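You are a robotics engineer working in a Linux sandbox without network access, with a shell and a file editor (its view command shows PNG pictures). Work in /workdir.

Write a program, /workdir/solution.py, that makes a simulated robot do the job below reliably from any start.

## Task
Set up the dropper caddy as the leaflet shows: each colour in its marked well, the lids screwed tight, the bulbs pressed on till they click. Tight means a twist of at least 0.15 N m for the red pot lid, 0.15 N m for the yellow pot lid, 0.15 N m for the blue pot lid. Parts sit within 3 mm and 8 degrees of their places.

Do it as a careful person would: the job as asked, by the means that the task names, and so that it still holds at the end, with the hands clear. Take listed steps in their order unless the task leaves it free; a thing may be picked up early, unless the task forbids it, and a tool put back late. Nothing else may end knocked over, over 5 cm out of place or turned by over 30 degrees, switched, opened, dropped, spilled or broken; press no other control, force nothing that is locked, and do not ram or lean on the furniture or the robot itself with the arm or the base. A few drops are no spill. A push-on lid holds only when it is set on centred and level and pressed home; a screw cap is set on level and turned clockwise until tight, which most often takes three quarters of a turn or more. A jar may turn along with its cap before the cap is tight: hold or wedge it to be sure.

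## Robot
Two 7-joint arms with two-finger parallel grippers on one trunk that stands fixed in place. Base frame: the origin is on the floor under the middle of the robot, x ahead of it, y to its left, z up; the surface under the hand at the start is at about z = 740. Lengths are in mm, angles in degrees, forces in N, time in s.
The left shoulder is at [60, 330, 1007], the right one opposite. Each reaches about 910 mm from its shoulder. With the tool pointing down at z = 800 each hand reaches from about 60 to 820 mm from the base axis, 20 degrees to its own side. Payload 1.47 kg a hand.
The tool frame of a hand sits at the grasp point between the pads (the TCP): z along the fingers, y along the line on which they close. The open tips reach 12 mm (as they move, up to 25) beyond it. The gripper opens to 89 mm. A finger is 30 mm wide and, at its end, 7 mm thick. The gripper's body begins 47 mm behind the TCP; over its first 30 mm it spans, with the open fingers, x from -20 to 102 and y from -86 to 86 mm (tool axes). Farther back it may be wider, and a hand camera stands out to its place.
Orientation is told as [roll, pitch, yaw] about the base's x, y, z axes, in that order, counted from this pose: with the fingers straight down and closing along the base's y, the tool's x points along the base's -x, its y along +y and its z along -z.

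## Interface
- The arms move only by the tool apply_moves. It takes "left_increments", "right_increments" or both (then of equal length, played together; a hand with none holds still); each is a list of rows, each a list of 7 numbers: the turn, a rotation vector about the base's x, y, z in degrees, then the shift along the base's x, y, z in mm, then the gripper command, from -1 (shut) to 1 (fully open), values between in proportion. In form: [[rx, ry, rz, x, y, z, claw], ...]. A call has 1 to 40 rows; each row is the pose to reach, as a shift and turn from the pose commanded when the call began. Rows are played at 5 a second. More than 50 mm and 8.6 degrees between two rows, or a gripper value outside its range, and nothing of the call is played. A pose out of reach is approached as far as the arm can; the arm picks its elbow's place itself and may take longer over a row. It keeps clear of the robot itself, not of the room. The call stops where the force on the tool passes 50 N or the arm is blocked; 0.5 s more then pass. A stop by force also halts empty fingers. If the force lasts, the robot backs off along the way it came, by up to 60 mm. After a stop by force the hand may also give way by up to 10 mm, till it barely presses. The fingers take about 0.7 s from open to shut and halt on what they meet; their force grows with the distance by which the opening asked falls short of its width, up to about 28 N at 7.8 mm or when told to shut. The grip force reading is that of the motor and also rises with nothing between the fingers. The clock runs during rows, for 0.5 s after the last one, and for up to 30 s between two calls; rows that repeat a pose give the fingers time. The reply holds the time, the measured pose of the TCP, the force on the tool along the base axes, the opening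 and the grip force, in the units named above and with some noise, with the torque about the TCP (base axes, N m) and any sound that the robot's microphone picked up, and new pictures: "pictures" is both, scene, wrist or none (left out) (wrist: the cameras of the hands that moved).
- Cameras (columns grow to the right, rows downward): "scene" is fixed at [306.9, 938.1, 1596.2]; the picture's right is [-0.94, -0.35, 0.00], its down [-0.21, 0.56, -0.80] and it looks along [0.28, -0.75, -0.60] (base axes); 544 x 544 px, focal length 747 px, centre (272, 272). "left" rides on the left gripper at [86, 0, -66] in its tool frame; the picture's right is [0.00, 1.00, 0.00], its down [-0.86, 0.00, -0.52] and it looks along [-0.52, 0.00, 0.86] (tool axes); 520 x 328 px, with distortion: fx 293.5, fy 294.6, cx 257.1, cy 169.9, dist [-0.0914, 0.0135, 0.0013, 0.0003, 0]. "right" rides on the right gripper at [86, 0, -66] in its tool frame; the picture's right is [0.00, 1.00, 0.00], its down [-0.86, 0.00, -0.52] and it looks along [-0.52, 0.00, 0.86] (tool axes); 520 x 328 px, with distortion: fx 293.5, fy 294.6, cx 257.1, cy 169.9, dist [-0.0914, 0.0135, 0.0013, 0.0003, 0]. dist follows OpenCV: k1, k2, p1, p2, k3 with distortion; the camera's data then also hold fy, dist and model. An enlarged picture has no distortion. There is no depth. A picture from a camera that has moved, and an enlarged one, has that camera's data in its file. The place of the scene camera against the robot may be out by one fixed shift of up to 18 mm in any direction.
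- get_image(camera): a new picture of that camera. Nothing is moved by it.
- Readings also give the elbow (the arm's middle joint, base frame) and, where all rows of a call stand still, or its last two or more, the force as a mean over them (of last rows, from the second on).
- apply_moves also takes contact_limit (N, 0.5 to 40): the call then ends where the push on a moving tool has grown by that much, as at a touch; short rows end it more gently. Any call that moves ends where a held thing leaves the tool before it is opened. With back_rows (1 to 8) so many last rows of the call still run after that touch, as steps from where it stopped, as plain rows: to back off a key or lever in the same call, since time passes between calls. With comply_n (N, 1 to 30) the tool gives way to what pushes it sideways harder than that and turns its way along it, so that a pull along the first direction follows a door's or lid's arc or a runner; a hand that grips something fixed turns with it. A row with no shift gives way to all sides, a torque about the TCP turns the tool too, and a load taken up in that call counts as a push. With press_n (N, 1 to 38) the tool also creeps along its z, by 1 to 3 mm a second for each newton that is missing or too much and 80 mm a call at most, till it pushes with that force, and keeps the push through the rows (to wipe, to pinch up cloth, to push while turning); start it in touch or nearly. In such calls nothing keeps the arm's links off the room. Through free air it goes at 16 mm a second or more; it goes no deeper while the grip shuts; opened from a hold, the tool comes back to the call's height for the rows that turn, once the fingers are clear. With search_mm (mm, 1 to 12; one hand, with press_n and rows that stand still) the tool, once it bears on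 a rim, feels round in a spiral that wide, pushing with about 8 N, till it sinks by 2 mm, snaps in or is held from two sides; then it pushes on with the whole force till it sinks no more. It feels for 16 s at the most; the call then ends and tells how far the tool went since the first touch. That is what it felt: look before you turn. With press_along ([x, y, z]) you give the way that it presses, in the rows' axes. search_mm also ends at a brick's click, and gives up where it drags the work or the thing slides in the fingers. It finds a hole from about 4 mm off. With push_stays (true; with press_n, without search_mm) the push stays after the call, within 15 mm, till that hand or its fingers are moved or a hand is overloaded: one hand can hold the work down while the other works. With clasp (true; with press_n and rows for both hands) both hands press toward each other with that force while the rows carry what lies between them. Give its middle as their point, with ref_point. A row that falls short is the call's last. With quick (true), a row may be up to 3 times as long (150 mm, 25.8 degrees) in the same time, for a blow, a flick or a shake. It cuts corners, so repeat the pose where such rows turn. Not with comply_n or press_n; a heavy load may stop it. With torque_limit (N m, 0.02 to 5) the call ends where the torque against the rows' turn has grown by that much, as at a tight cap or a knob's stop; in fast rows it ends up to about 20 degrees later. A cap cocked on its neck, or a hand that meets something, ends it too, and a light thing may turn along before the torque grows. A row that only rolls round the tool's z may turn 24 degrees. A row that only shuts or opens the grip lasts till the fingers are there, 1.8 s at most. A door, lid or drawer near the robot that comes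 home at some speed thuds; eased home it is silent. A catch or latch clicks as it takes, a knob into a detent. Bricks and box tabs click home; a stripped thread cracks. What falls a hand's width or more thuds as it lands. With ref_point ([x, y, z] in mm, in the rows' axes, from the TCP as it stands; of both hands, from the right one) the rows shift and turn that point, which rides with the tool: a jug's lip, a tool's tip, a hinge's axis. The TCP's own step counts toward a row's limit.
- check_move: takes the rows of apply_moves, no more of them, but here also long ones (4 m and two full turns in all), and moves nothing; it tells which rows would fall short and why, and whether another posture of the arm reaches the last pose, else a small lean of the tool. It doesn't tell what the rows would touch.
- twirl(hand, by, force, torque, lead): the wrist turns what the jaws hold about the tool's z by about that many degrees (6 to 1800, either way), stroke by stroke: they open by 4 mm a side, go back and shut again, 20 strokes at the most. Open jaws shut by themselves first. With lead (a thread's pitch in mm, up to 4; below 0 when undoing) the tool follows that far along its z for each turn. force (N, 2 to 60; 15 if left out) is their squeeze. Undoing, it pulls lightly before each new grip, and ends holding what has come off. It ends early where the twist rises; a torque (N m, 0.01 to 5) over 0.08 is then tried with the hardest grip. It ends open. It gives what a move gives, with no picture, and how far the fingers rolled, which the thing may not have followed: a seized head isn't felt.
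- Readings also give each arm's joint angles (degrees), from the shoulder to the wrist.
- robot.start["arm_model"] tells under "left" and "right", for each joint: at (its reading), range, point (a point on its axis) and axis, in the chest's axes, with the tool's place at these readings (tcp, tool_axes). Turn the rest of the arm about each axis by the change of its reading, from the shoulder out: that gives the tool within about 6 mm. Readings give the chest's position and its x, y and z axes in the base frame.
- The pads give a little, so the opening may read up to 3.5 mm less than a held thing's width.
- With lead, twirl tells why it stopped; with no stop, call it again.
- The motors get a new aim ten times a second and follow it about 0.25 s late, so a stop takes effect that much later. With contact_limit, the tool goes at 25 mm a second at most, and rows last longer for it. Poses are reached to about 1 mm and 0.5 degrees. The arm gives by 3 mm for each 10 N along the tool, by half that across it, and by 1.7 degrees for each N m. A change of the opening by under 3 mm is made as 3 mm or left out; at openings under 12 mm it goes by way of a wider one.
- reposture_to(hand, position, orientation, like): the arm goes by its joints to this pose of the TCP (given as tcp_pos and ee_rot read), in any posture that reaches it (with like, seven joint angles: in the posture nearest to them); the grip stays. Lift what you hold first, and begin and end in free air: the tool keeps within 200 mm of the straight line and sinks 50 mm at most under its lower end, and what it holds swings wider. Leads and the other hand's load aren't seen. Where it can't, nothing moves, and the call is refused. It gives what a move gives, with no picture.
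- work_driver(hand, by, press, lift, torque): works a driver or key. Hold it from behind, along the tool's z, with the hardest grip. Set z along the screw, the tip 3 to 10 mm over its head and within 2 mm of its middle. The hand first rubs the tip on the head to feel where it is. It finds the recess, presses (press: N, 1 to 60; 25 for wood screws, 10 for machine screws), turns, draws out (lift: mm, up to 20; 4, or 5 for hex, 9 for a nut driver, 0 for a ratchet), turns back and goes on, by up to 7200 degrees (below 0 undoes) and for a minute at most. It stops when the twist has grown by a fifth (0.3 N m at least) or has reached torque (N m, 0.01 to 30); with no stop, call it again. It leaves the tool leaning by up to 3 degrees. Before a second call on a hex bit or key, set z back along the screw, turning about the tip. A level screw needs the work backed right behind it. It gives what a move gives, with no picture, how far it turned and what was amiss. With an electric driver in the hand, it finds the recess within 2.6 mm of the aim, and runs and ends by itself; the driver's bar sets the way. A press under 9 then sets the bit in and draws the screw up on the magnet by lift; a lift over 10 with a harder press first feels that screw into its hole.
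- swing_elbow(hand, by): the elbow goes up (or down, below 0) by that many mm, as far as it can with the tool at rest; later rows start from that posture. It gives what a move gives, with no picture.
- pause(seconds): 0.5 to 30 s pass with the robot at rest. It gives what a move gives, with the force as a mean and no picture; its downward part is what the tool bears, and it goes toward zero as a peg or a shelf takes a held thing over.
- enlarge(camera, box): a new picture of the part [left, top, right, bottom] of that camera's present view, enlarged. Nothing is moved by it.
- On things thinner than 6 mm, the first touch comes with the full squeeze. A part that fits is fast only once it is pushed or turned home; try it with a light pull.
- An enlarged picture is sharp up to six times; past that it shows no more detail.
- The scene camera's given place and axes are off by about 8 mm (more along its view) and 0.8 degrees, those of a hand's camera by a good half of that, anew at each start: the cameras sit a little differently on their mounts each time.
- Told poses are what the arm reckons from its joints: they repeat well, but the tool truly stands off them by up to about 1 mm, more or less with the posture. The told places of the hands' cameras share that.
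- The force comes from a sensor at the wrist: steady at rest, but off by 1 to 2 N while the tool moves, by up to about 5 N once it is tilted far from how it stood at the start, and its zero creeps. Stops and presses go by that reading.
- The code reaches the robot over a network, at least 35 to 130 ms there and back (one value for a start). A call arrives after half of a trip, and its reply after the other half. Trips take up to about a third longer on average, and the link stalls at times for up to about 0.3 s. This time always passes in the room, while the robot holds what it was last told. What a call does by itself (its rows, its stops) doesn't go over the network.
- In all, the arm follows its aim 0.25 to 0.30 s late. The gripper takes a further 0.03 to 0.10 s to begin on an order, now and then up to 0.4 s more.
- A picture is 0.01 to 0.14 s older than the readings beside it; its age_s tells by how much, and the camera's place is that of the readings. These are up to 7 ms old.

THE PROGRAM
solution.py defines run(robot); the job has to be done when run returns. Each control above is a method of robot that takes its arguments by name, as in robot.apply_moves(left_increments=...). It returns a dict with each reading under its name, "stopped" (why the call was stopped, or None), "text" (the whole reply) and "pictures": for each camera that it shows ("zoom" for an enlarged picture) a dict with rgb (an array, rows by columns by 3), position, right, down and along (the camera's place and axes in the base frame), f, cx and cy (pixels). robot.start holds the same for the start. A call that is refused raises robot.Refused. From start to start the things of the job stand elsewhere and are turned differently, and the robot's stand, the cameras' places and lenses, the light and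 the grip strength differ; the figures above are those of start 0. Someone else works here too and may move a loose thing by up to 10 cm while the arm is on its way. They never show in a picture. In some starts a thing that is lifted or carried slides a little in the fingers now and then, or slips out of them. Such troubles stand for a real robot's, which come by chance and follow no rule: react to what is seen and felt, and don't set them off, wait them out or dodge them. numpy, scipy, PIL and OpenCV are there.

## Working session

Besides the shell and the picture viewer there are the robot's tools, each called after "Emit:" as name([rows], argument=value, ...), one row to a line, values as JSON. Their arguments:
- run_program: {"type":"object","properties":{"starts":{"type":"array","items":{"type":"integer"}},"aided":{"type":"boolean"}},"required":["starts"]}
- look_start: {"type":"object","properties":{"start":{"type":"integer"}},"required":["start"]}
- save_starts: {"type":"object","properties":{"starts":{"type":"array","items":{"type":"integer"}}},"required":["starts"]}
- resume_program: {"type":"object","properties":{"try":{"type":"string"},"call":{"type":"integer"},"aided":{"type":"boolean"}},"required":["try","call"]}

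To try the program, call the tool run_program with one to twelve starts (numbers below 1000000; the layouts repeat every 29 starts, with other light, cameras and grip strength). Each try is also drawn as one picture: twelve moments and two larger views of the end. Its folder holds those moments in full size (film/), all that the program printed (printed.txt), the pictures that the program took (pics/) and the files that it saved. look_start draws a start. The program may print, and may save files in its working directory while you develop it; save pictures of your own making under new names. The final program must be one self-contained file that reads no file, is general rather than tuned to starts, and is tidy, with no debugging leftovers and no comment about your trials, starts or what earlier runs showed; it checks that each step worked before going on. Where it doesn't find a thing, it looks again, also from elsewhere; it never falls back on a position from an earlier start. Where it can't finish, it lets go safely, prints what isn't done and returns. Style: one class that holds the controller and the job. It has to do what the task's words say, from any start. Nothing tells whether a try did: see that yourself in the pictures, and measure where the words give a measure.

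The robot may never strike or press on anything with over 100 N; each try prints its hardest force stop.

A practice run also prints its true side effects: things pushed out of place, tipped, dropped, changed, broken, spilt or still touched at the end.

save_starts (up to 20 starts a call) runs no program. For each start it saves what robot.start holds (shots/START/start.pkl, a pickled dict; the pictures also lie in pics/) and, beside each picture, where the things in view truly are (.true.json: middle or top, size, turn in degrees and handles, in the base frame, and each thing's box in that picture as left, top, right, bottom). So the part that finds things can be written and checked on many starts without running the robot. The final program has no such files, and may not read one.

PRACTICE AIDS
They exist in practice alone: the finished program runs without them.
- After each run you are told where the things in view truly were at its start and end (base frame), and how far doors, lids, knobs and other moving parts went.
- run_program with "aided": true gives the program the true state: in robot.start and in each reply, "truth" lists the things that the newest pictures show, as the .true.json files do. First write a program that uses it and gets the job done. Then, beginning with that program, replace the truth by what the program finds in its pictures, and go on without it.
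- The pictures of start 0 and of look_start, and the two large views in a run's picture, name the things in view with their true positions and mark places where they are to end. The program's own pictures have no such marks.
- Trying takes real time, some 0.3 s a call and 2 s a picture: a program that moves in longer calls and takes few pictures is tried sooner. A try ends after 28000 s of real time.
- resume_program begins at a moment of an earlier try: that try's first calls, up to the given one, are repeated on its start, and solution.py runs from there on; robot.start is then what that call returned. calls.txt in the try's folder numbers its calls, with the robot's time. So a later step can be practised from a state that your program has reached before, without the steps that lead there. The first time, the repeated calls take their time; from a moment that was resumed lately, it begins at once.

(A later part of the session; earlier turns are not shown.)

Emit:
run_program(starts=[1308,2439,3506,4643,5826,6999,8152,9013,10411,11566,12771,13999])

```text
start 1308: the program ran to its end; ended at 491 s after 260 calls; force stops 0; side effects: none; picture: runs/028_start1308/film.png
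truly, at the start (base frame, mm): dropper caddy base middle [494.0, 102.0, 756.0], turned -159.0 degrees; red dye pot middle [614.0, 377.0, 779.0], turned -90.0 degrees; red dropper stem middle [617.0, -174.0, 796.0], turned -89.0 degrees; yellow dye pot middle [704.0, 371.0, 779.0], turned -100.0 degrees; yellow dropper stem middle [616.0, -112.0, 796.0], turned -89.0 degrees; blue dye pot middle [524.0, 383.0, 779.0], turned -91.0 degrees; blue dropper stem middle [615.0, -50.0, 796.0], turned -89.0 degrees; red pot lid middle [698.0, 283.0, 756.0], turned -94.0 degrees; red dropper bulb middle [440.0, -116.0, 769.0], turned -89.0 degrees; yellow pot lid middle [518.0, 295.0, 756.0], turned -94.0 degrees; yellow dropper bulb middle [504.0, -70.0, 769.0], turned -89.0 degrees; blue pot lid middle [608.0, 289.0, 756.0], turned -94.0 degrees; blue dropper bulb middle [506.0, -160.0, 769.0], turned -89.0 degrees; pot tray middle [611.0, 334.0, 750.0], turned -94.0 degrees; dropper tray middle [530.0, -114.0, 777.0], turned -89.0 degrees; yellow dough bead middle [519.0, -313.0, 762.0], turned -82.0 degrees
truly, at the end (base frame, mm): dropper caddy base middle [494.0, 102.0, 756.0], turned -159.0 degrees; red dye pot middle [577.0, 123.0, 786.0], turned -69.0 degrees; red dropper stem middle [577.0, 123.0, 809.0], turned -64.0 degrees; yellow dye pot middle [497.0, 93.0, 786.0], turned -69.0 degrees; yellow dropper stem middle [497.0, 93.0, 809.0], turned -68.0 degrees; blue dye pot middle [418.0, 63.0, 786.0], turned -69.0 degrees; blue dropper stem middle [419.0, 64.0, 809.0], turned -38.0 degrees; red pot lid middle [577.0, 123.0, 818.0], turned 104.0 degrees; red dropper bulb middle [577.0, 123.0, 867.0], turned -79.0 degrees; yellow pot lid middle [497.0, 93.0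, 818.0], turned 65.0 degrees; yellow dropper bulb middle [497.0, 93.0, 867.0], turned -76.0 degrees; blue pot lid middle [418.0, 63.0, 818.0], turned 59.0 degrees; blue dropper bulb middle [419.0, 64.0, 867.0], turned -61.0 degrees; blue dough bead middle [514.0, -396.0, 762.0], turned -129.0 degrees; yellow dough bead middle [519.0, -313.0, 762.0], turned -82.0 degrees; blue dough bead middle [593.0, -398.0, 762.0], turned 12.0 degrees
The caddy is set up.

start 2439: the program ran to its end; ended at 483 s after 268 calls; force stops 0; side effects: none; picture: runs/028_start2439/film.png
truly, at the start (base frame, mm): dropper caddy base middle [494.0, 102.0, 756.0], turned -159.0 degrees; red dye pot middle [614.0, 377.0, 779.0], turned -90.0 degrees; red dropper stem middle [617.0, -175.0, 796.0], turned -89.0 degrees; yellow dye pot middle [704.0, 371.0, 779.0], turned -100.0 degrees; yellow dropper stem middle [616.0, -113.0, 796.0], turned -89.0 degrees; blue dye pot middle [524.0, 383.0, 779.0], turned -91.0 degrees; blue dropper stem middle [615.0, -51.0, 796.0], turned -89.0 degrees; red pot lid middle [698.0, 283.0, 756.0], turned -94.0 degrees; red dropper bulb middle [440.0, -116.0, 769.0], turned -89.0 degrees; yellow pot lid middle [518.0, 295.0, 756.0], turned -94.0 degrees; yellow dropper bulb middle [504.0, -70.0, 769.0], turned -89.0 degrees; blue pot lid middle [608.0, 289.0, 756.0], turned -94.0 degrees; blue dropper bulb middle [506.0, -160.0, 769.0], turned -89.0 degrees; pot tray middle [611.0, 334.0, 750.0], turned -94.0 degrees; dropper tray middle [530.0, -114.0, 777.0], turned -89.0 degrees; yellow dough bead middle [518.0, -313.0, 762.0], turned -82.0 degrees
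truly, at the end (base frame, mm): dropper caddy base middle [494.0, 102.0, 756.0], turned -160.0 degrees; red dye pot middle [577.0, 122.0, 786.0], turned -70.0 degrees; yellow dye pot middle [497.0, 93.0, 786.0], turned -70.0 degrees; blue dye pot middle [417.0, 64.0, 786.0], turned -70.0 degrees; blue dropper stem middle [418.0, 64.0, 809.0], turned -69.0 degrees; red pot lid middle [577.0, 122.0, 818.0], turned 104.0 degrees; red dropper bulb middle [578.0, 123.0, 867.0], turned -82.0 degrees; yellow pot lid middle [497.0, 93.0, 818.0], turned 61.0 degrees; yellow dropper bulb middle [497.0, 93.0, 867.0], turned -79.0 degrees; blue pot lid middle [417.0, 64.0, 818.0], turned 54.0 degrees; blue dropper bulb middle [418.0, 64.0, 867.0], turned -61.0 degrees; green dough bead middle [592.0, -315.0, 762.0], turned -176.0 degrees; pot tray middle [611.0, 334.0, 750.0], turned -94.0 degrees; bead tray middle [628.0, -355.0, 750.0], turned -90.0 degrees; red dough bead middle [665.0, -311.0, 762.0], turned 90.0 degrees
The caddy is set up.

start 3506: the program ran to its end; ended at 518 s after 283 calls; force stops 0; side effects: none; picture: runs/028_start3506/film.png
truly, at the start (base frame, mm): dropper caddy base middle [628.0, 86.0, 756.0], turned -176.0 degrees; red dye pot middle [557.0, 330.0, 779.0], turned -90.0 degrees; red dropper stem middle [641.0, -166.0, 796.0], turned -90.0 degrees; yellow dye pot middle [647.0, 324.0, 779.0], turned -100.0 degrees; yellow dropper stem middle [641.0, -104.0, 796.0], turned -90.0 degrees; blue dye pot middle [467.0, 335.0, 779.0], turned -91.0 degrees; blue dropper stem middle [641.0, -42.0, 796.0], turned -90.0 degrees; red pot lid middle [641.0, 236.0, 756.0], turned -94.0 degrees; red dropper bulb middle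 [465.0, -104.0, 769.0], turned -90.0 degrees; yellow pot lid middle [462.0, 248.0, 756.0], turned -94.0 degrees; yellow dropper bulb middle [530.0, -59.0, 769.0], turned -90.0 degrees; blue pot lid middle [551.0, 242.0, 756.0], turned -94.0 degrees; blue dropper bulb middle [530.0, -149.0, 769.0], turned -90.0 degrees; pot tray middle [554.0, 287.0, 750.0], turned -94.0 degrees; dropper tray middle [555.0, -104.0, 777.0], turned -90.0 degrees
truly, at the end (base frame, mm): dropper caddy base middle [508.0, 87.0, 756.0], turned -176.0 degrees; red dye pot middle [594.0, 83.0, 786.0], turned -86.0 degrees; red dropper stem middle [595.0, 83.0, 809.0], turned -68.0 degrees; yellow dye pot middle [509.0, 78.0, 786.0], turned -86.0 degrees; yellow dropper stem middle [510.0, 78.0, 809.0], turned -70.0 degrees; blue dye pot middle [424.0, 72.0, 786.0], turned -86.0 degrees; blue dropper stem middle [425.0, 73.0, 809.0], turned -68.0 degrees; red pot lid middle [594.0, 83.0, 818.0], turned 72.0 degrees; red dropper bulb middle [595.0, 83.0, 867.0], turned -86.0 degrees; yellow pot lid middle [509.0, 78.0, 818.0], turned 69.0 degrees; yellow dropper bulb middle [510.0, 78.0, 867.0], turned -79.0 degrees; blue pot lid middle [424.0, 72.0, 818.0], turned 62.0 degrees; blue dropper bulb middle [425.0, 73.0, 867.0], turned -62.0 degrees; bead tray middle [628.0, -455.0, 750.0], turned -90.0 degrees; pot tray middle [554.0, 287.0, 750.0], turned -94.0 degrees
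The caddy is set up.

start 4643: the program ran to its end; ended at 499 s after 261 calls; force stops 0; side effects: none; picture: runs/028_start4643/film.png
truly, at the start (base frame, mm): dropper caddy base middle [494.0, 102.0, 756.0], turned -159.0 degrees; red dye pot middle [614.0, 377.0, 779.0], turned -90.0 degrees; red dropper stem middle [617.0, -175.0, 796.0], turned -89.0 degrees; yellow dye pot middle [704.0, 371.0, 779.0], turned -100.0 degrees; yellow dropper stem middle [616.0, -113.0, 796.0], turned -89.0 degrees; blue dye pot middle [524.0, 383.0, 779.0], turned -91.0 degrees; blue dropper stem middle [615.0, -51.0, 796.0], turned -89.0 degrees; red pot lid middle [698.0, 283.0, 756.0], turned -94.0 degrees; red dropper bulb middle [440.0, -116.0, 769.0], turned -89.0 degrees; yellow pot lid middle [518.0, 295.0, 756.0], turned -94.0 degrees; yellow dropper bulb middle [504.0, -70.0, 769.0], turned -89.0 degrees; blue pot lid middle [608.0, 289.0, 756.0], turned -94.0 degrees; blue dropper bulb middle [506.0, -160.0, 769.0], turned -89.0 degrees; pot tray middle [611.0, 334.0, 750.0], turned -94.0 degrees; dropper tray middle [530.0, -114.0, 777.0], turned -89.0 degrees; yellow dough bead middle [518.0, -313.0, 762.0], turned -82.0 degrees
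truly, at the end (base frame, mm): dropper caddy base middle [494.0, 102.0, 756.0], turned -159.0 degrees; red dye pot middle [577.0, 122.0, 786.0], turned -70.0 degrees; red dropper stem middle [576.0, 122.0, 809.0], turned -64.0 degrees; yellow dye pot middle [497.0, 93.0, 786.0], turned -70.0 degrees; yellow dropper stem middle [498.0, 93.0, 809.0], turned -68.0 degrees; blue dye pot middle [418.0, 63.0, 786.0], turned -69.0 degrees; blue dropper stem middle [418.0, 63.0, 809.0], turned -67.0 degrees; red pot lid middle [577.0, 122.0, 818.0], turned 104.0 degrees; red dropper bulb middle [576.0, 122.0, 867.0], turned -79.0 degrees; yellow pot lid middle [497.0, 93.0, 818.0], turned 68.0 degrees; yellow dropper bulb middle [498.0, 93.0, 867.0], turned -77.0 degrees; blue pot lid middle [418.0, 63.0, 818.0], turned 60.0 degrees; blue dropper bulb middle [418.0, 63.0, 867.0], turned -62.0 degrees; pot tray middle [611.0, 334.0, 750.0], turned -94.0 degrees; bead tray middle [628.0, -355.0, 750.0], turned -90.0 degrees; red dough bead middle [665.0, -311.0, 762.0], turned 90.0 degrees
The caddy is set up.

start 5826: the program ran to its end; ended at 503 s after 276 calls; force stops 0; side effects: none; picture: runs/028_start5826/film.png
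truly, at the start (base frame, mm): dropper caddy base middle [628.0, 86.0, 756.0], turned -176.0 degrees; red dye pot middle [557.0, 330.0, 779.0], turned -90.0 degrees; red dropper stem middle [641.0, -166.0, 796.0], turned -90.0 degrees; yellow dye pot middle [647.0, 324.0, 779.0], turned -100.0 degrees; yellow dropper stem middle [641.0, -104.0, 796.0], turned -90.0 degrees; blue dye pot middle [467.0, 335.0, 779.0], turned -91.0 degrees; blue dropper stem middle [641.0, -42.0, 796.0], turned -90.0 degrees; red pot lid middle [641.0, 236.0, 756.0], turned -94.0 degrees; red dropper bulb middle [465.0, -104.0, 769.0], turned -90.0 degrees; yellow pot lid middle [462.0, 247.0, 756.0], turned -94.0 degrees; yellow dropper bulb middle [530.0, -59.0, 769.0], turned -90.0 degrees; blue pot lid middle [551.0, 242.0, 756.0], turned -94.0 degrees; blue dropper bulb middle [530.0, -149.0, 769.0], turned -90.0 degrees; dropper tray middle [555.0, -104.0, 777.0], turned -90.0 degrees; yellow dough bead middle [518.0, -413.0, 762.0], turned -82.0 degrees; green dough bead middle [592.0, -415.0, 762.0], turned -176.0 degrees
truly, at the end (base frame, mm): dropper caddy base middle [518.0, 78.0, 756.0], turned -176.0 degrees; red dye pot middle [604.0, 74.0, 786.0], turned -87.0 degrees; yellow dye pot middle [519.0, 68.0, 786.0], turned -86.0 degrees; blue dye pot middle [435.0, 63.0, 786.0], turned -86.0 degrees; blue dropper stem middle [435.0, 63.0, 809.0], turned -70.0 degrees; red pot lid middle [604.0, 74.0, 818.0], turned 32.0 degrees; red dropper bulb middle [605.0, 74.0, 867.0], turned -84.0 degrees; yellow pot lid middle [519.0, 68.0, 818.0], turned 72.0 degrees; yellow dropper bulb middle [519.0, 69.0, 867.0], turned -81.0 degrees; blue pot lid middle [435.0, 63.0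, 818.0], turned 65.0 degrees; blue dropper bulb middle [435.0, 63.0, 867.0], turned -65.0 degrees; green dough bead middle [592.0, -415.0, 762.0], turned -176.0 degrees; bead tray middle [628.0, -455.0, 750.0], turned -90.0 degrees; pot tray middle [554.0, 287.0, 750.0], turned -94.0 degrees; red dough bead middle [665.0, -411.0, 762.0], turned 90.0 degrees
The caddy is set up.

start 6999: the program ran to its end; ended at 561 s after 302 calls; force stops 0; side effects: none; picture: runs/028_start6999/film.png
truly, at the start (base frame, mm): dropper caddy base middle [605.0, 95.0, 756.0], turned 160.0 degrees; red dye pot middle [691.0, 411.0, 779.0], turned -90.0 degrees; red dropper stem middle [701.0, -235.0, 796.0], turned -88.0 degrees; yellow dye pot middle [781.0, 404.0, 779.0], turned -100.0 degrees; yellow dropper stem middle [699.0, -173.0, 796.0], turned -88.0 degrees; blue dye pot middle [602.0, 417.0, 779.0], turned -91.0 degrees; blue dropper stem middle [697.0, -111.0, 796.0], turned -88.0 degrees; red pot lid middle [775.0, 316.0, 756.0], turned -94.0 degrees; red dropper bulb middle [523.0, -179.0, 769.0], turned -88.0 degrees; yellow pot lid middle [595.0, 329.0, 756.0], turned -94.0 degrees; yellow dropper bulb middle [587.0, -132.0, 769.0], turned -88.0 degrees; blue pot lid middle [685.0, 323.0, 756.0], turned -94.0 degrees; blue dropper bulb middle [589.0, -222.0, 769.0], turned -88.0 degrees; dropper tray middle [613.0, -176.0, 777.0], turned -88.0 degrees; pot tray middle [688.0, 368.0, 750.0], turned -94.0 degrees; yellow dough bead middle [619.0, -363.0, 762.0], turned -82.0 degrees
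truly, at the end (base frame, mm): dropper caddy base middle [555.0, 74.0, 756.0], turned 157.0 degrees; red dye pot middle [631.0, 32.0, 786.0], turned -113.0 degrees; red dropper stem middle [631.0, 33.0, 809.0], turned -65.0 degrees; yellow dye pot middle [552.0, 65.0, 786.0], turned -113.0 degrees; yellow dropper stem middle [553.0, 66.0, 809.0], turned -63.0 degrees; blue dye pot middle [474.0, 98.0, 786.0], turned -113.0 degrees; blue dropper stem middle [474.0, 98.0, 809.0], turned -63.0 degrees; red pot lid middle [631.0, 32.0, 818.0], turned 57.0 degrees; red dropper bulb middle [631.0, 33.0, 867.0], turned -72.0 degrees; yellow pot lid middle [552.0, 65.0, 818.0], turned 45.0 degrees; yellow dropper bulb middle [553.0, 66.0, 867.0], turned -70.0 degrees; blue pot lid middle [474.0, 98.0, 818.0], turned 56.0 degrees; blue dropper bulb middle [474.0, 98.0, 867.0], turned -55.0 degrees; pot tray middle [688.0, 368.0, 750.0], turned -94.0 degrees
The caddy is set up.

start 8152: the program ran to its end; ended at 499 s after 268 calls; force stops 0; side effects: none; picture: runs/028_start8152/film.png
truly, at the start (base frame, mm): dropper caddy base middle [494.0, 102.0, 756.0], turned -159.0 degrees; red dye pot middle [614.0, 377.0, 779.0], turned -90.0 degrees; red dropper stem middle [617.0, -175.0, 796.0], turned -89.0 degrees; yellow dye pot middle [704.0, 371.0, 779.0], turned -100.0 degrees; yellow dropper stem middle [616.0, -113.0, 796.0], turned -89.0 degrees; blue dye pot middle [524.0, 383.0, 779.0], turned -91.0 degrees; blue dropper stem middle [615.0, -51.0, 796.0], turned -89.0 degrees; red pot lid middle [698.0, 283.0, 756.0], turned -94.0 degrees; red dropper bulb middle [440.0, -116.0, 769.0], turned -89.0 degrees; yellow pot lid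 middle [518.0, 295.0, 756.0], turned -94.0 degrees; yellow dropper bulb middle [504.0, -70.0, 769.0], turned -89.0 degrees; blue pot lid middle [608.0, 289.0, 756.0], turned -94.0 degrees; blue dropper bulb middle [506.0, -160.0, 769.0], turned -89.0 degrees; dropper tray middle [530.0, -114.0, 777.0], turned -89.0 degrees; yellow dough bead middle [518.0, -313.0, 762.0], turned -82.0 degrees; pot tray middle [611.0, 334.0, 750.0], turned -94.0 degrees
truly, at the end (base frame, mm): dropper caddy base middle [494.0, 103.0, 756.0], turned -160.0 degrees; red dye pot middle [577.0, 122.0, 786.0], turned -70.0 degrees; red dropper stem middle [577.0, 123.0, 809.0], turned -64.0 degrees; yellow dye pot middle [497.0, 94.0, 786.0], turned -70.0 degrees; yellow dropper stem middle [498.0, 94.0, 809.0], turned -111.0 degrees; blue dye pot middle [417.0, 64.0, 786.0], turned -70.0 degrees; blue dropper stem middle [418.0, 65.0, 809.0], turned -99.0 degrees; red pot lid middle [577.0, 122.0, 818.0], turned 98.0 degrees; red dropper bulb middle [577.0, 123.0, 867.0], turned -78.0 degrees; yellow pot lid middle [497.0, 94.0, 818.0], turned 61.0 degrees; yellow dropper bulb middle [498.0, 94.0, 867.0], turned -77.0 degrees; blue pot lid middle [417.0, 64.0, 818.0], turned 57.0 degrees; blue dropper bulb middle [418.0, 65.0, 867.0], turned -56.0 degrees; green dough bead middle [592.0, -315.0, 762.0], turned -176.0 degrees; pot tray middle [611.0, 334.0, 750.0], turned -94.0 degrees; bead tray middle [628.0, -355.0, 750.0], turned -90.0 degrees
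The caddy is set up.

start 9013: the program ran to its end; ended at 512 s after 279 calls; force stops 0; side effects: none; picture: runs/028_start9013/film.png
truly, at the start (base frame, mm): dropper caddy base middle [639.0, 27.0, 756.0], turned -168.0 degrees; red dye pot middle [649.0, 267.0, 779.0], turned -86.0 degrees; red dropper stem middle [764.0, -287.0, 796.0], turned -90.0 degrees; yellow dye pot middle [739.0, 268.0, 779.0], turned -96.0 degrees; yellow dropper stem middle [764.0, -225.0, 796.0], turned -90.0 degrees; blue dye pot middle [559.0, 267.0, 779.0], turned -87.0 degrees; blue dropper stem middle [764.0, -163.0, 796.0], turned -90.0 degrees; red pot lid middle [740.0, 180.0, 756.0], turned -90.0 degrees; red dropper bulb middle [588.0, -225.0, 769.0], turned -90.0 degrees; yellow pot lid middle [560.0, 179.0, 756.0], turned -90.0 degrees; yellow dropper bulb middle [653.0, -180.0, 769.0], turned -90.0 degrees; blue pot lid middle [650.0, 179.0, 756.0], turned -90.0 degrees; blue dropper bulb middle [653.0, -270.0, 769.0], turned -90.0 degrees; counting frame base middle [633.0, -730.0, 758.0], turned -90.0 degrees; blue dough bead middle [564.0, -496.0, 762.0], turned -129.0 degrees; blue dough bead middle [643.0, -498.0, 762.0], turned 12.0 degrees
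truly, at the end (base frame, mm): dropper caddy base middle [559.0, 0.0, 756.0], turned -171.0 degrees; red dye pot middle [645.0, 4.0, 786.0], turned -81.0 degrees; red dropper stem middle [646.0, 4.0, 809.0], turned -67.0 degrees; yellow dye pot middle [561.0, -9.0, 786.0], turned -81.0 degrees; yellow dropper stem middle [561.0, -8.0, 809.0], turned -66.0 degrees; blue dye pot middle [477.0, -22.0, 786.0], turned -81.0 degrees; blue dropper stem middle [477.0, -22.0, 809.0], turned -67.0 degrees; red pot lid middle [645.0, 4.0, 818.0], turned 101.0 degrees; red dropper bulb middle [646.0, 4.0, 867.0], turned -72.0 degrees; yellow pot lid middle [561.0, -9.0, 818.0], turned 70.0 degrees; yellow dropper bulb middle [561.0, -8.0, 867.0], turned -71.0 degrees; blue pot lid middle [477.0, -22.0, 818.0], turned 69.0 degrees; blue dropper bulb middle [477.0, -22.0, 867.0], turned -59.0 degrees; blue dough bead middle [564.0, -496.0, 762.0], turned -129.0 degrees; yellow dough bead middle [569.0, -413.0, 762.0], turned -82.0 degrees; blue dough bead middle [643.0, -498.0, 762.0], turned 12.0 degrees
The caddy is set up.

start 10411: the program ran to its end; ended at 543 s after 277 calls; force stops 0; side effects: none; picture: runs/028_start10411/film.png
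truly, at the start (base frame, mm): dropper caddy base middle [711.0, -8.0, 756.0], turned -8.0 degrees; red dye pot middle [613.0, 311.0, 779.0], turned -71.0 degrees; red dropper stem middle [761.0, -300.0, 796.0], turned -90.0 degrees; yellow dye pot middle [700.0, 335.0, 779.0], turned -81.0 degrees; yellow dropper stem middle [761.0, -238.0, 796.0], turned -90.0 degrees; blue dye pot middle [526.0, 288.0, 779.0], turned -72.0 degrees; blue dropper stem middle [761.0, -176.0, 796.0], turned -90.0 degrees; red pot lid middle [723.0, 249.0, 756.0], turned -75.0 degrees; red dropper bulb middle [585.0, -238.0, 769.0], turned -90.0 degrees; yellow pot lid middle [549.0, 203.0, 756.0], turned -75.0 degrees; yellow dropper bulb middle [650.0, -193.0, 769.0], turned -90.0 degrees; blue pot lid middle [636.0, 226.0, 756.0], turned -75.0 degrees; blue dropper bulb middle [650.0, -283.0, 769.0], turned -90.0 degrees; dropper tray middle [675.0, -238.0, 777.0], turned -90.0 degrees; yellow dough bead middle [619.0, -413.0, 762.0], turned -82.0 degrees
truly, at the end (base frame, mm): dropper caddy base middle [562.0, -6.0, 756.0], turned -7.0 degrees; red dye pot middle [479.0, 15.0, 786.0], turned -98.0 degrees; red dropper stem middle [478.0, 15.0, 809.0], turned -52.0 degrees; yellow dye pot middle [564.0, 4.0, 786.0], turned -97.0 degrees; yellow dropper stem middle [564.0, 4.0, 809.0], turned -64.0 degrees; blue dye pot middle [647.0, -7.0, 786.0], turned -98.0 degrees; blue dropper stem middle [648.0, -7.0, 809.0], turned -72.0 degrees; red pot lid middle [479.0, 15.0, 818.0], turned 79.0 degrees; red dropper bulb middle [478.0, 15.0, 867.0], turned -61.0 degrees; yellow pot lid middle [564.0, 4.0, 818.0], turned 91.0 degrees; yellow dropper bulb middle [564.0, 4.0,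 867.0], turned -68.0 degrees; blue pot lid middle [647.0, -7.0, 818.0], turned 84.0 degrees; blue dropper bulb middle [648.0, -7.0, 867.0], turned -66.0 degrees; blue dough bead middle [614.0, -496.0, 762.0], turned -129.0 degrees; yellow dough bead middle [619.0, -413.0, 762.0], turned -82.0 degrees; blue dough bead middle [693.0, -498.0, 762.0], turned 12.0 degrees
The caddy is set up.

start 11566: the program ran to its end; ended at 514 s after 272 calls; force stops 0; side effects: none; picture: runs/028_start11566/film.png
truly, at the start (base frame, mm): dropper caddy base middle [522.0, -14.0, 756.0], turned 32.0 degrees; red dye pot middle [594.0, 299.0, 779.0], turned -89.0 degrees; red dropper stem middle [692.0, -333.0, 796.0], turned -95.0 degrees; yellow dye pot middle [684.0, 295.0, 779.0], turned -99.0 degrees; yellow dropper stem middle [697.0, -271.0, 796.0], turned -95.0 degrees; blue dye pot middle [504.0, 303.0, 779.0], turned -90.0 degrees; blue dropper stem middle [702.0, -209.0, 796.0], turned -95.0 degrees; red pot lid middle [680.0, 207.0, 756.0], turned -93.0 degrees; red dropper bulb middle [521.0, -257.0, 769.0], turned -95.0 degrees; yellow pot lid middle [500.0, 215.0, 756.0], turned -93.0 degrees; yellow dropper bulb middle [590.0, -217.0, 769.0], turned -95.0 degrees; blue pot lid middle [590.0, 211.0, 756.0], turned -93.0 degrees; blue dropper bulb middle [583.0, -307.0, 769.0], turned -95.0 degrees; dropper tray middle [611.0, -264.0, 777.0], turned -95.0 degrees; yellow dough bead middle [519.0, -463.0, 762.0], turned -82.0 degrees; pot tray middle [592.0, 256.0, 750.0], turned -93.0 degrees
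truly, at the end (base frame, mm): dropper caddy base middle [523.0, -15.0, 756.0], turned 32.0 degrees; red dye pot middle [445.0, -51.0, 786.0], turned -148.0 degrees; red dropper stem middle [446.0, -51.0, 809.0], turned -12.0 degrees; yellow dye pot middle [518.0, -6.0, 786.0], turned -58.0 degrees; yellow dropper stem middle [518.0, -6.0, 809.0], turned -44.0 degrees; blue dye pot middle [590.0, 38.0, 786.0], turned -58.0 degrees; blue dropper stem middle [590.0, 39.0, 809.0], turned -55.0 degrees; red pot lid middle [445.0, -51.0, 818.0], turned -32.0 degrees; red dropper bulb middle [446.0, -51.0, 867.0], turned -66.0 degrees; yellow pot lid middle [518.0, -6.0, 818.0], turned 71.0 degrees; yellow dropper bulb middle [518.0, -6.0, 867.0], turned -69.0 degrees; blue pot lid middle [590.0, 38.0, 818.0], turned 77.0 degrees; blue dropper bulb middle [590.0, 39.0, 867.0], turned -64.0 degrees; yellow dough bead middle [519.0, -463.0, 762.0], turned -82.0 degrees; blue dough bead middle [515.0, -546.0, 762.0], turned -129.0 degrees; green dough bead middle [592.0, -465.0, 762.0], turned -176.0 degrees
The caddy is set up.

start 12771: the program ran to its end; ended at 508 s after 280 calls; force stops 0; side effects: none; picture: runs/028_start12771/film.png
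truly, at the start (base frame, mm): dropper caddy base middle [597.0, -53.0, 756.0], turned -179.0 degrees; red dye pot middle [563.0, 193.0, 779.0], turned -95.0 degrees; red dropper stem middle [671.0, -341.0, 796.0], turned -98.0 degrees; yellow dye pot middle [652.0, 179.0, 779.0], turned -105.0 degrees; yellow dropper stem middle [679.0, -280.0, 796.0], turned -98.0 degrees; blue dye pot middle [474.0, 207.0, 779.0], turned -96.0 degrees; blue dropper stem middle [687.0, -218.0, 796.0], turned -98.0 degrees; red pot lid middle [639.0, 92.0, 756.0], turned -99.0 degrees; red dropper bulb middle [504.0, -256.0, 769.0], turned -98.0 degrees; yellow pot lid middle [461.0, 120.0, 756.0], turned -99.0 degrees; yellow dropper bulb middle [575.0, -220.0, 769.0], turned -98.0 degrees; blue pot lid middle [550.0, 106.0, 756.0], turned -99.0 degrees; blue dropper bulb middle [563.0, -310.0, 769.0], turned -98.0 degrees; dropper tray middle [594.0, -268.0, 777.0], turned -98.0 degrees; yellow dough bead middle [518.0, -513.0, 762.0], turned -82.0 degrees; green dough bead middle [592.0, -515.0, 762.0], turned -176.0 degrees
truly, at the end (base frame, mm): dropper caddy base middle [538.0, -54.0, 756.0], turned 180.0 degrees; red dye pot middle [623.0, -64.0, 786.0], turned -90.0 degrees; red dropper stem middle [624.0, -64.0, 809.0], turned -70.0 degrees; yellow dye pot middle [539.0, -63.0, 786.0], turned -90.0 degrees; yellow dropper stem middle [539.0, -63.0, 809.0], turned -73.0 degrees; blue dye pot middle [453.0, -62.0, 786.0], turned -91.0 degrees; blue dropper stem middle [454.0, -62.0, 809.0], turned -64.0 degrees; red pot lid middle [623.0, -64.0, 818.0], turned 68.0 degrees; red dropper bulb middle [624.0, -64.0, 867.0], turned -77.0 degrees; yellow pot lid middle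 [539.0, -63.0, 818.0], turned 72.0 degrees; yellow dropper bulb middle [539.0, -63.0, 867.0], turned -80.0 degrees; blue pot lid middle [453.0, -62.0, 818.0], turned 59.0 degrees; blue dropper bulb middle [454.0, -62.0, 867.0], turned -66.0 degrees; yellow dough bead middle [518.0, -513.0, 762.0], turned -82.0 degrees; blue dough bead middle [514.0, -596.0, 762.0], turned -129.0 degrees; green dough bead middle [592.0, -515.0, 762.0], turned -176.0 degrees
The caddy is set up.

start 13999: the program ran to its end; ended at 519 s after 288 calls; force stops 0; side effects: none; picture: runs/028_start13999/film.png
truly, at the start (base frame, mm): dropper caddy base middle [641.0, 7.0, 756.0], turned -148.0 degrees; red dye pot middle [683.0, 300.0, 779.0], turned -93.0 degrees; red dropper stem middle [756.0, -314.0, 796.0], turned -97.0 degrees; yellow dye pot middle [772.0, 289.0, 779.0], turned -103.0 degrees; yellow dropper stem middle [763.0, -252.0, 796.0], turned -97.0 degrees; blue dye pot middle [594.0, 311.0, 779.0], turned -94.0 degrees; blue dropper stem middle [770.0, -190.0, 796.0], turned -97.0 degrees; red pot lid middle [762.0, 202.0, 756.0], turned -97.0 degrees; red dropper bulb middle [588.0, -232.0, 769.0], turned -97.0 degrees; yellow pot lid middle [583.0, 224.0, 756.0], turned -97.0 degrees; yellow dropper bulb middle [658.0, -194.0, 769.0], turned -97.0 degrees; blue pot lid middle [672.0, 213.0, 756.0], turned -97.0 degrees; blue dropper bulb middle [647.0, -284.0, 769.0], turned -97.0 degrees; pot tray middle [678.0, 258.0, 750.0], turned -97.0 degrees; dropper tray middle [677.0, -242.0, 777.0], turned -97.0 degrees; yellow dough bead middle [619.0, -463.0, 762.0], turned -82.0 degrees
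truly, at the end (base frame, mm): dropper caddy base middle [561.0, -21.0, 756.0], turned -148.0 degrees; red dye pot middle [639.0, 15.0, 786.0], turned -148.0 degrees; red dropper stem middle [639.0, 15.0, 809.0], turned -67.0 degrees; yellow dye pot middle [566.0, -30.0, 786.0], turned -58.0 degrees; yellow dropper stem middle [567.0, -30.0, 809.0], turned -72.0 degrees; blue dye pot middle [494.0, -75.0, 786.0], turned -58.0 degrees; blue dropper stem middle [494.0, -75.0, 809.0], turned -78.0 degrees; red pot lid middle [639.0, 15.0, 818.0], turned 66.0 degrees; red dropper bulb middle [639.0, 15.0, 867.0], turned -76.0 degrees; yellow pot lid middle [566.0, -30.0, 818.0], turned 59.0 degrees; yellow dropper bulb middle [567.0, -30.0, 867.0], turned -79.0 degrees; blue pot lid middle [494.0, -75.0, 818.0], turned 51.0 degrees; blue dropper bulb middle [494.0, -75.0, 867.0], turned -71.0 degrees; bead tray middle [728.0, -505.0, 750.0], turned -90.0 degrees
The caddy is set up.
```

```bash
cd /workdir; cat > pat.py <<'E'
import sys,glob,re
for d in sorted(glob.glob(f'runs/{sys.argv[1]}_*')):
    L=[l.split() for l in open(d+'/calls.txt') if l[0].isdigit()]
    s=''.join({'apply_moves':'a','enlarge':'E'}.get(l[3],l[3][0].upper()) for l in L)
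    print(d[14:],'calls',len(s),'pictures',s.count('E'),'line-ups',s.count('EE'),'twirl',s.count('T'),end=' | ')
E
python3 pat.py 028; cmp solution.py runs/028_start1308/solution.py && echo same; python3 -c "print([(s,s%29) for s in (29001,32222,35443,38663,41883,45102,48322,51544,54764,57985,61205,64426)])"
```

```text
10411 calls 277 pictures 85 line-ups 12 twirl 0 | 11566 calls 272 pictures 80 line-ups 12 twirl 0 | 12771 calls 280 pictures 86 line-ups 12 twirl 0 | 1308 calls 260 pictures 82 line-ups 12 twirl 0 | 13999 calls 288 pictures 85 line-ups 12 twirl 0 | 2439 calls 268 pictures 82 line-ups 12 twirl 0 | 3506 calls 283 pictures 85 line-ups 12 twirl 0 | 4643 calls 261 pictures 82 line-ups 12 twirl 0 | 5826 calls 276 pictures 85 line-ups 12 twirl 0 | 6999 calls 302 pictures 96 line-ups 14 twirl 0 | 8152 calls 268 pictures 82 line-ups 12 twirl 0 | 9013 calls 279 pictures 85 line-ups 12 twirl 0 | same
[(29001, 1), (32222, 3), (35443, 5), (38663, 6), (41883, 7), (45102, 7), (48322, 8), (51544, 11), (54764, 12), (57985, 14), (61205, 15), (64426, 17)]
```

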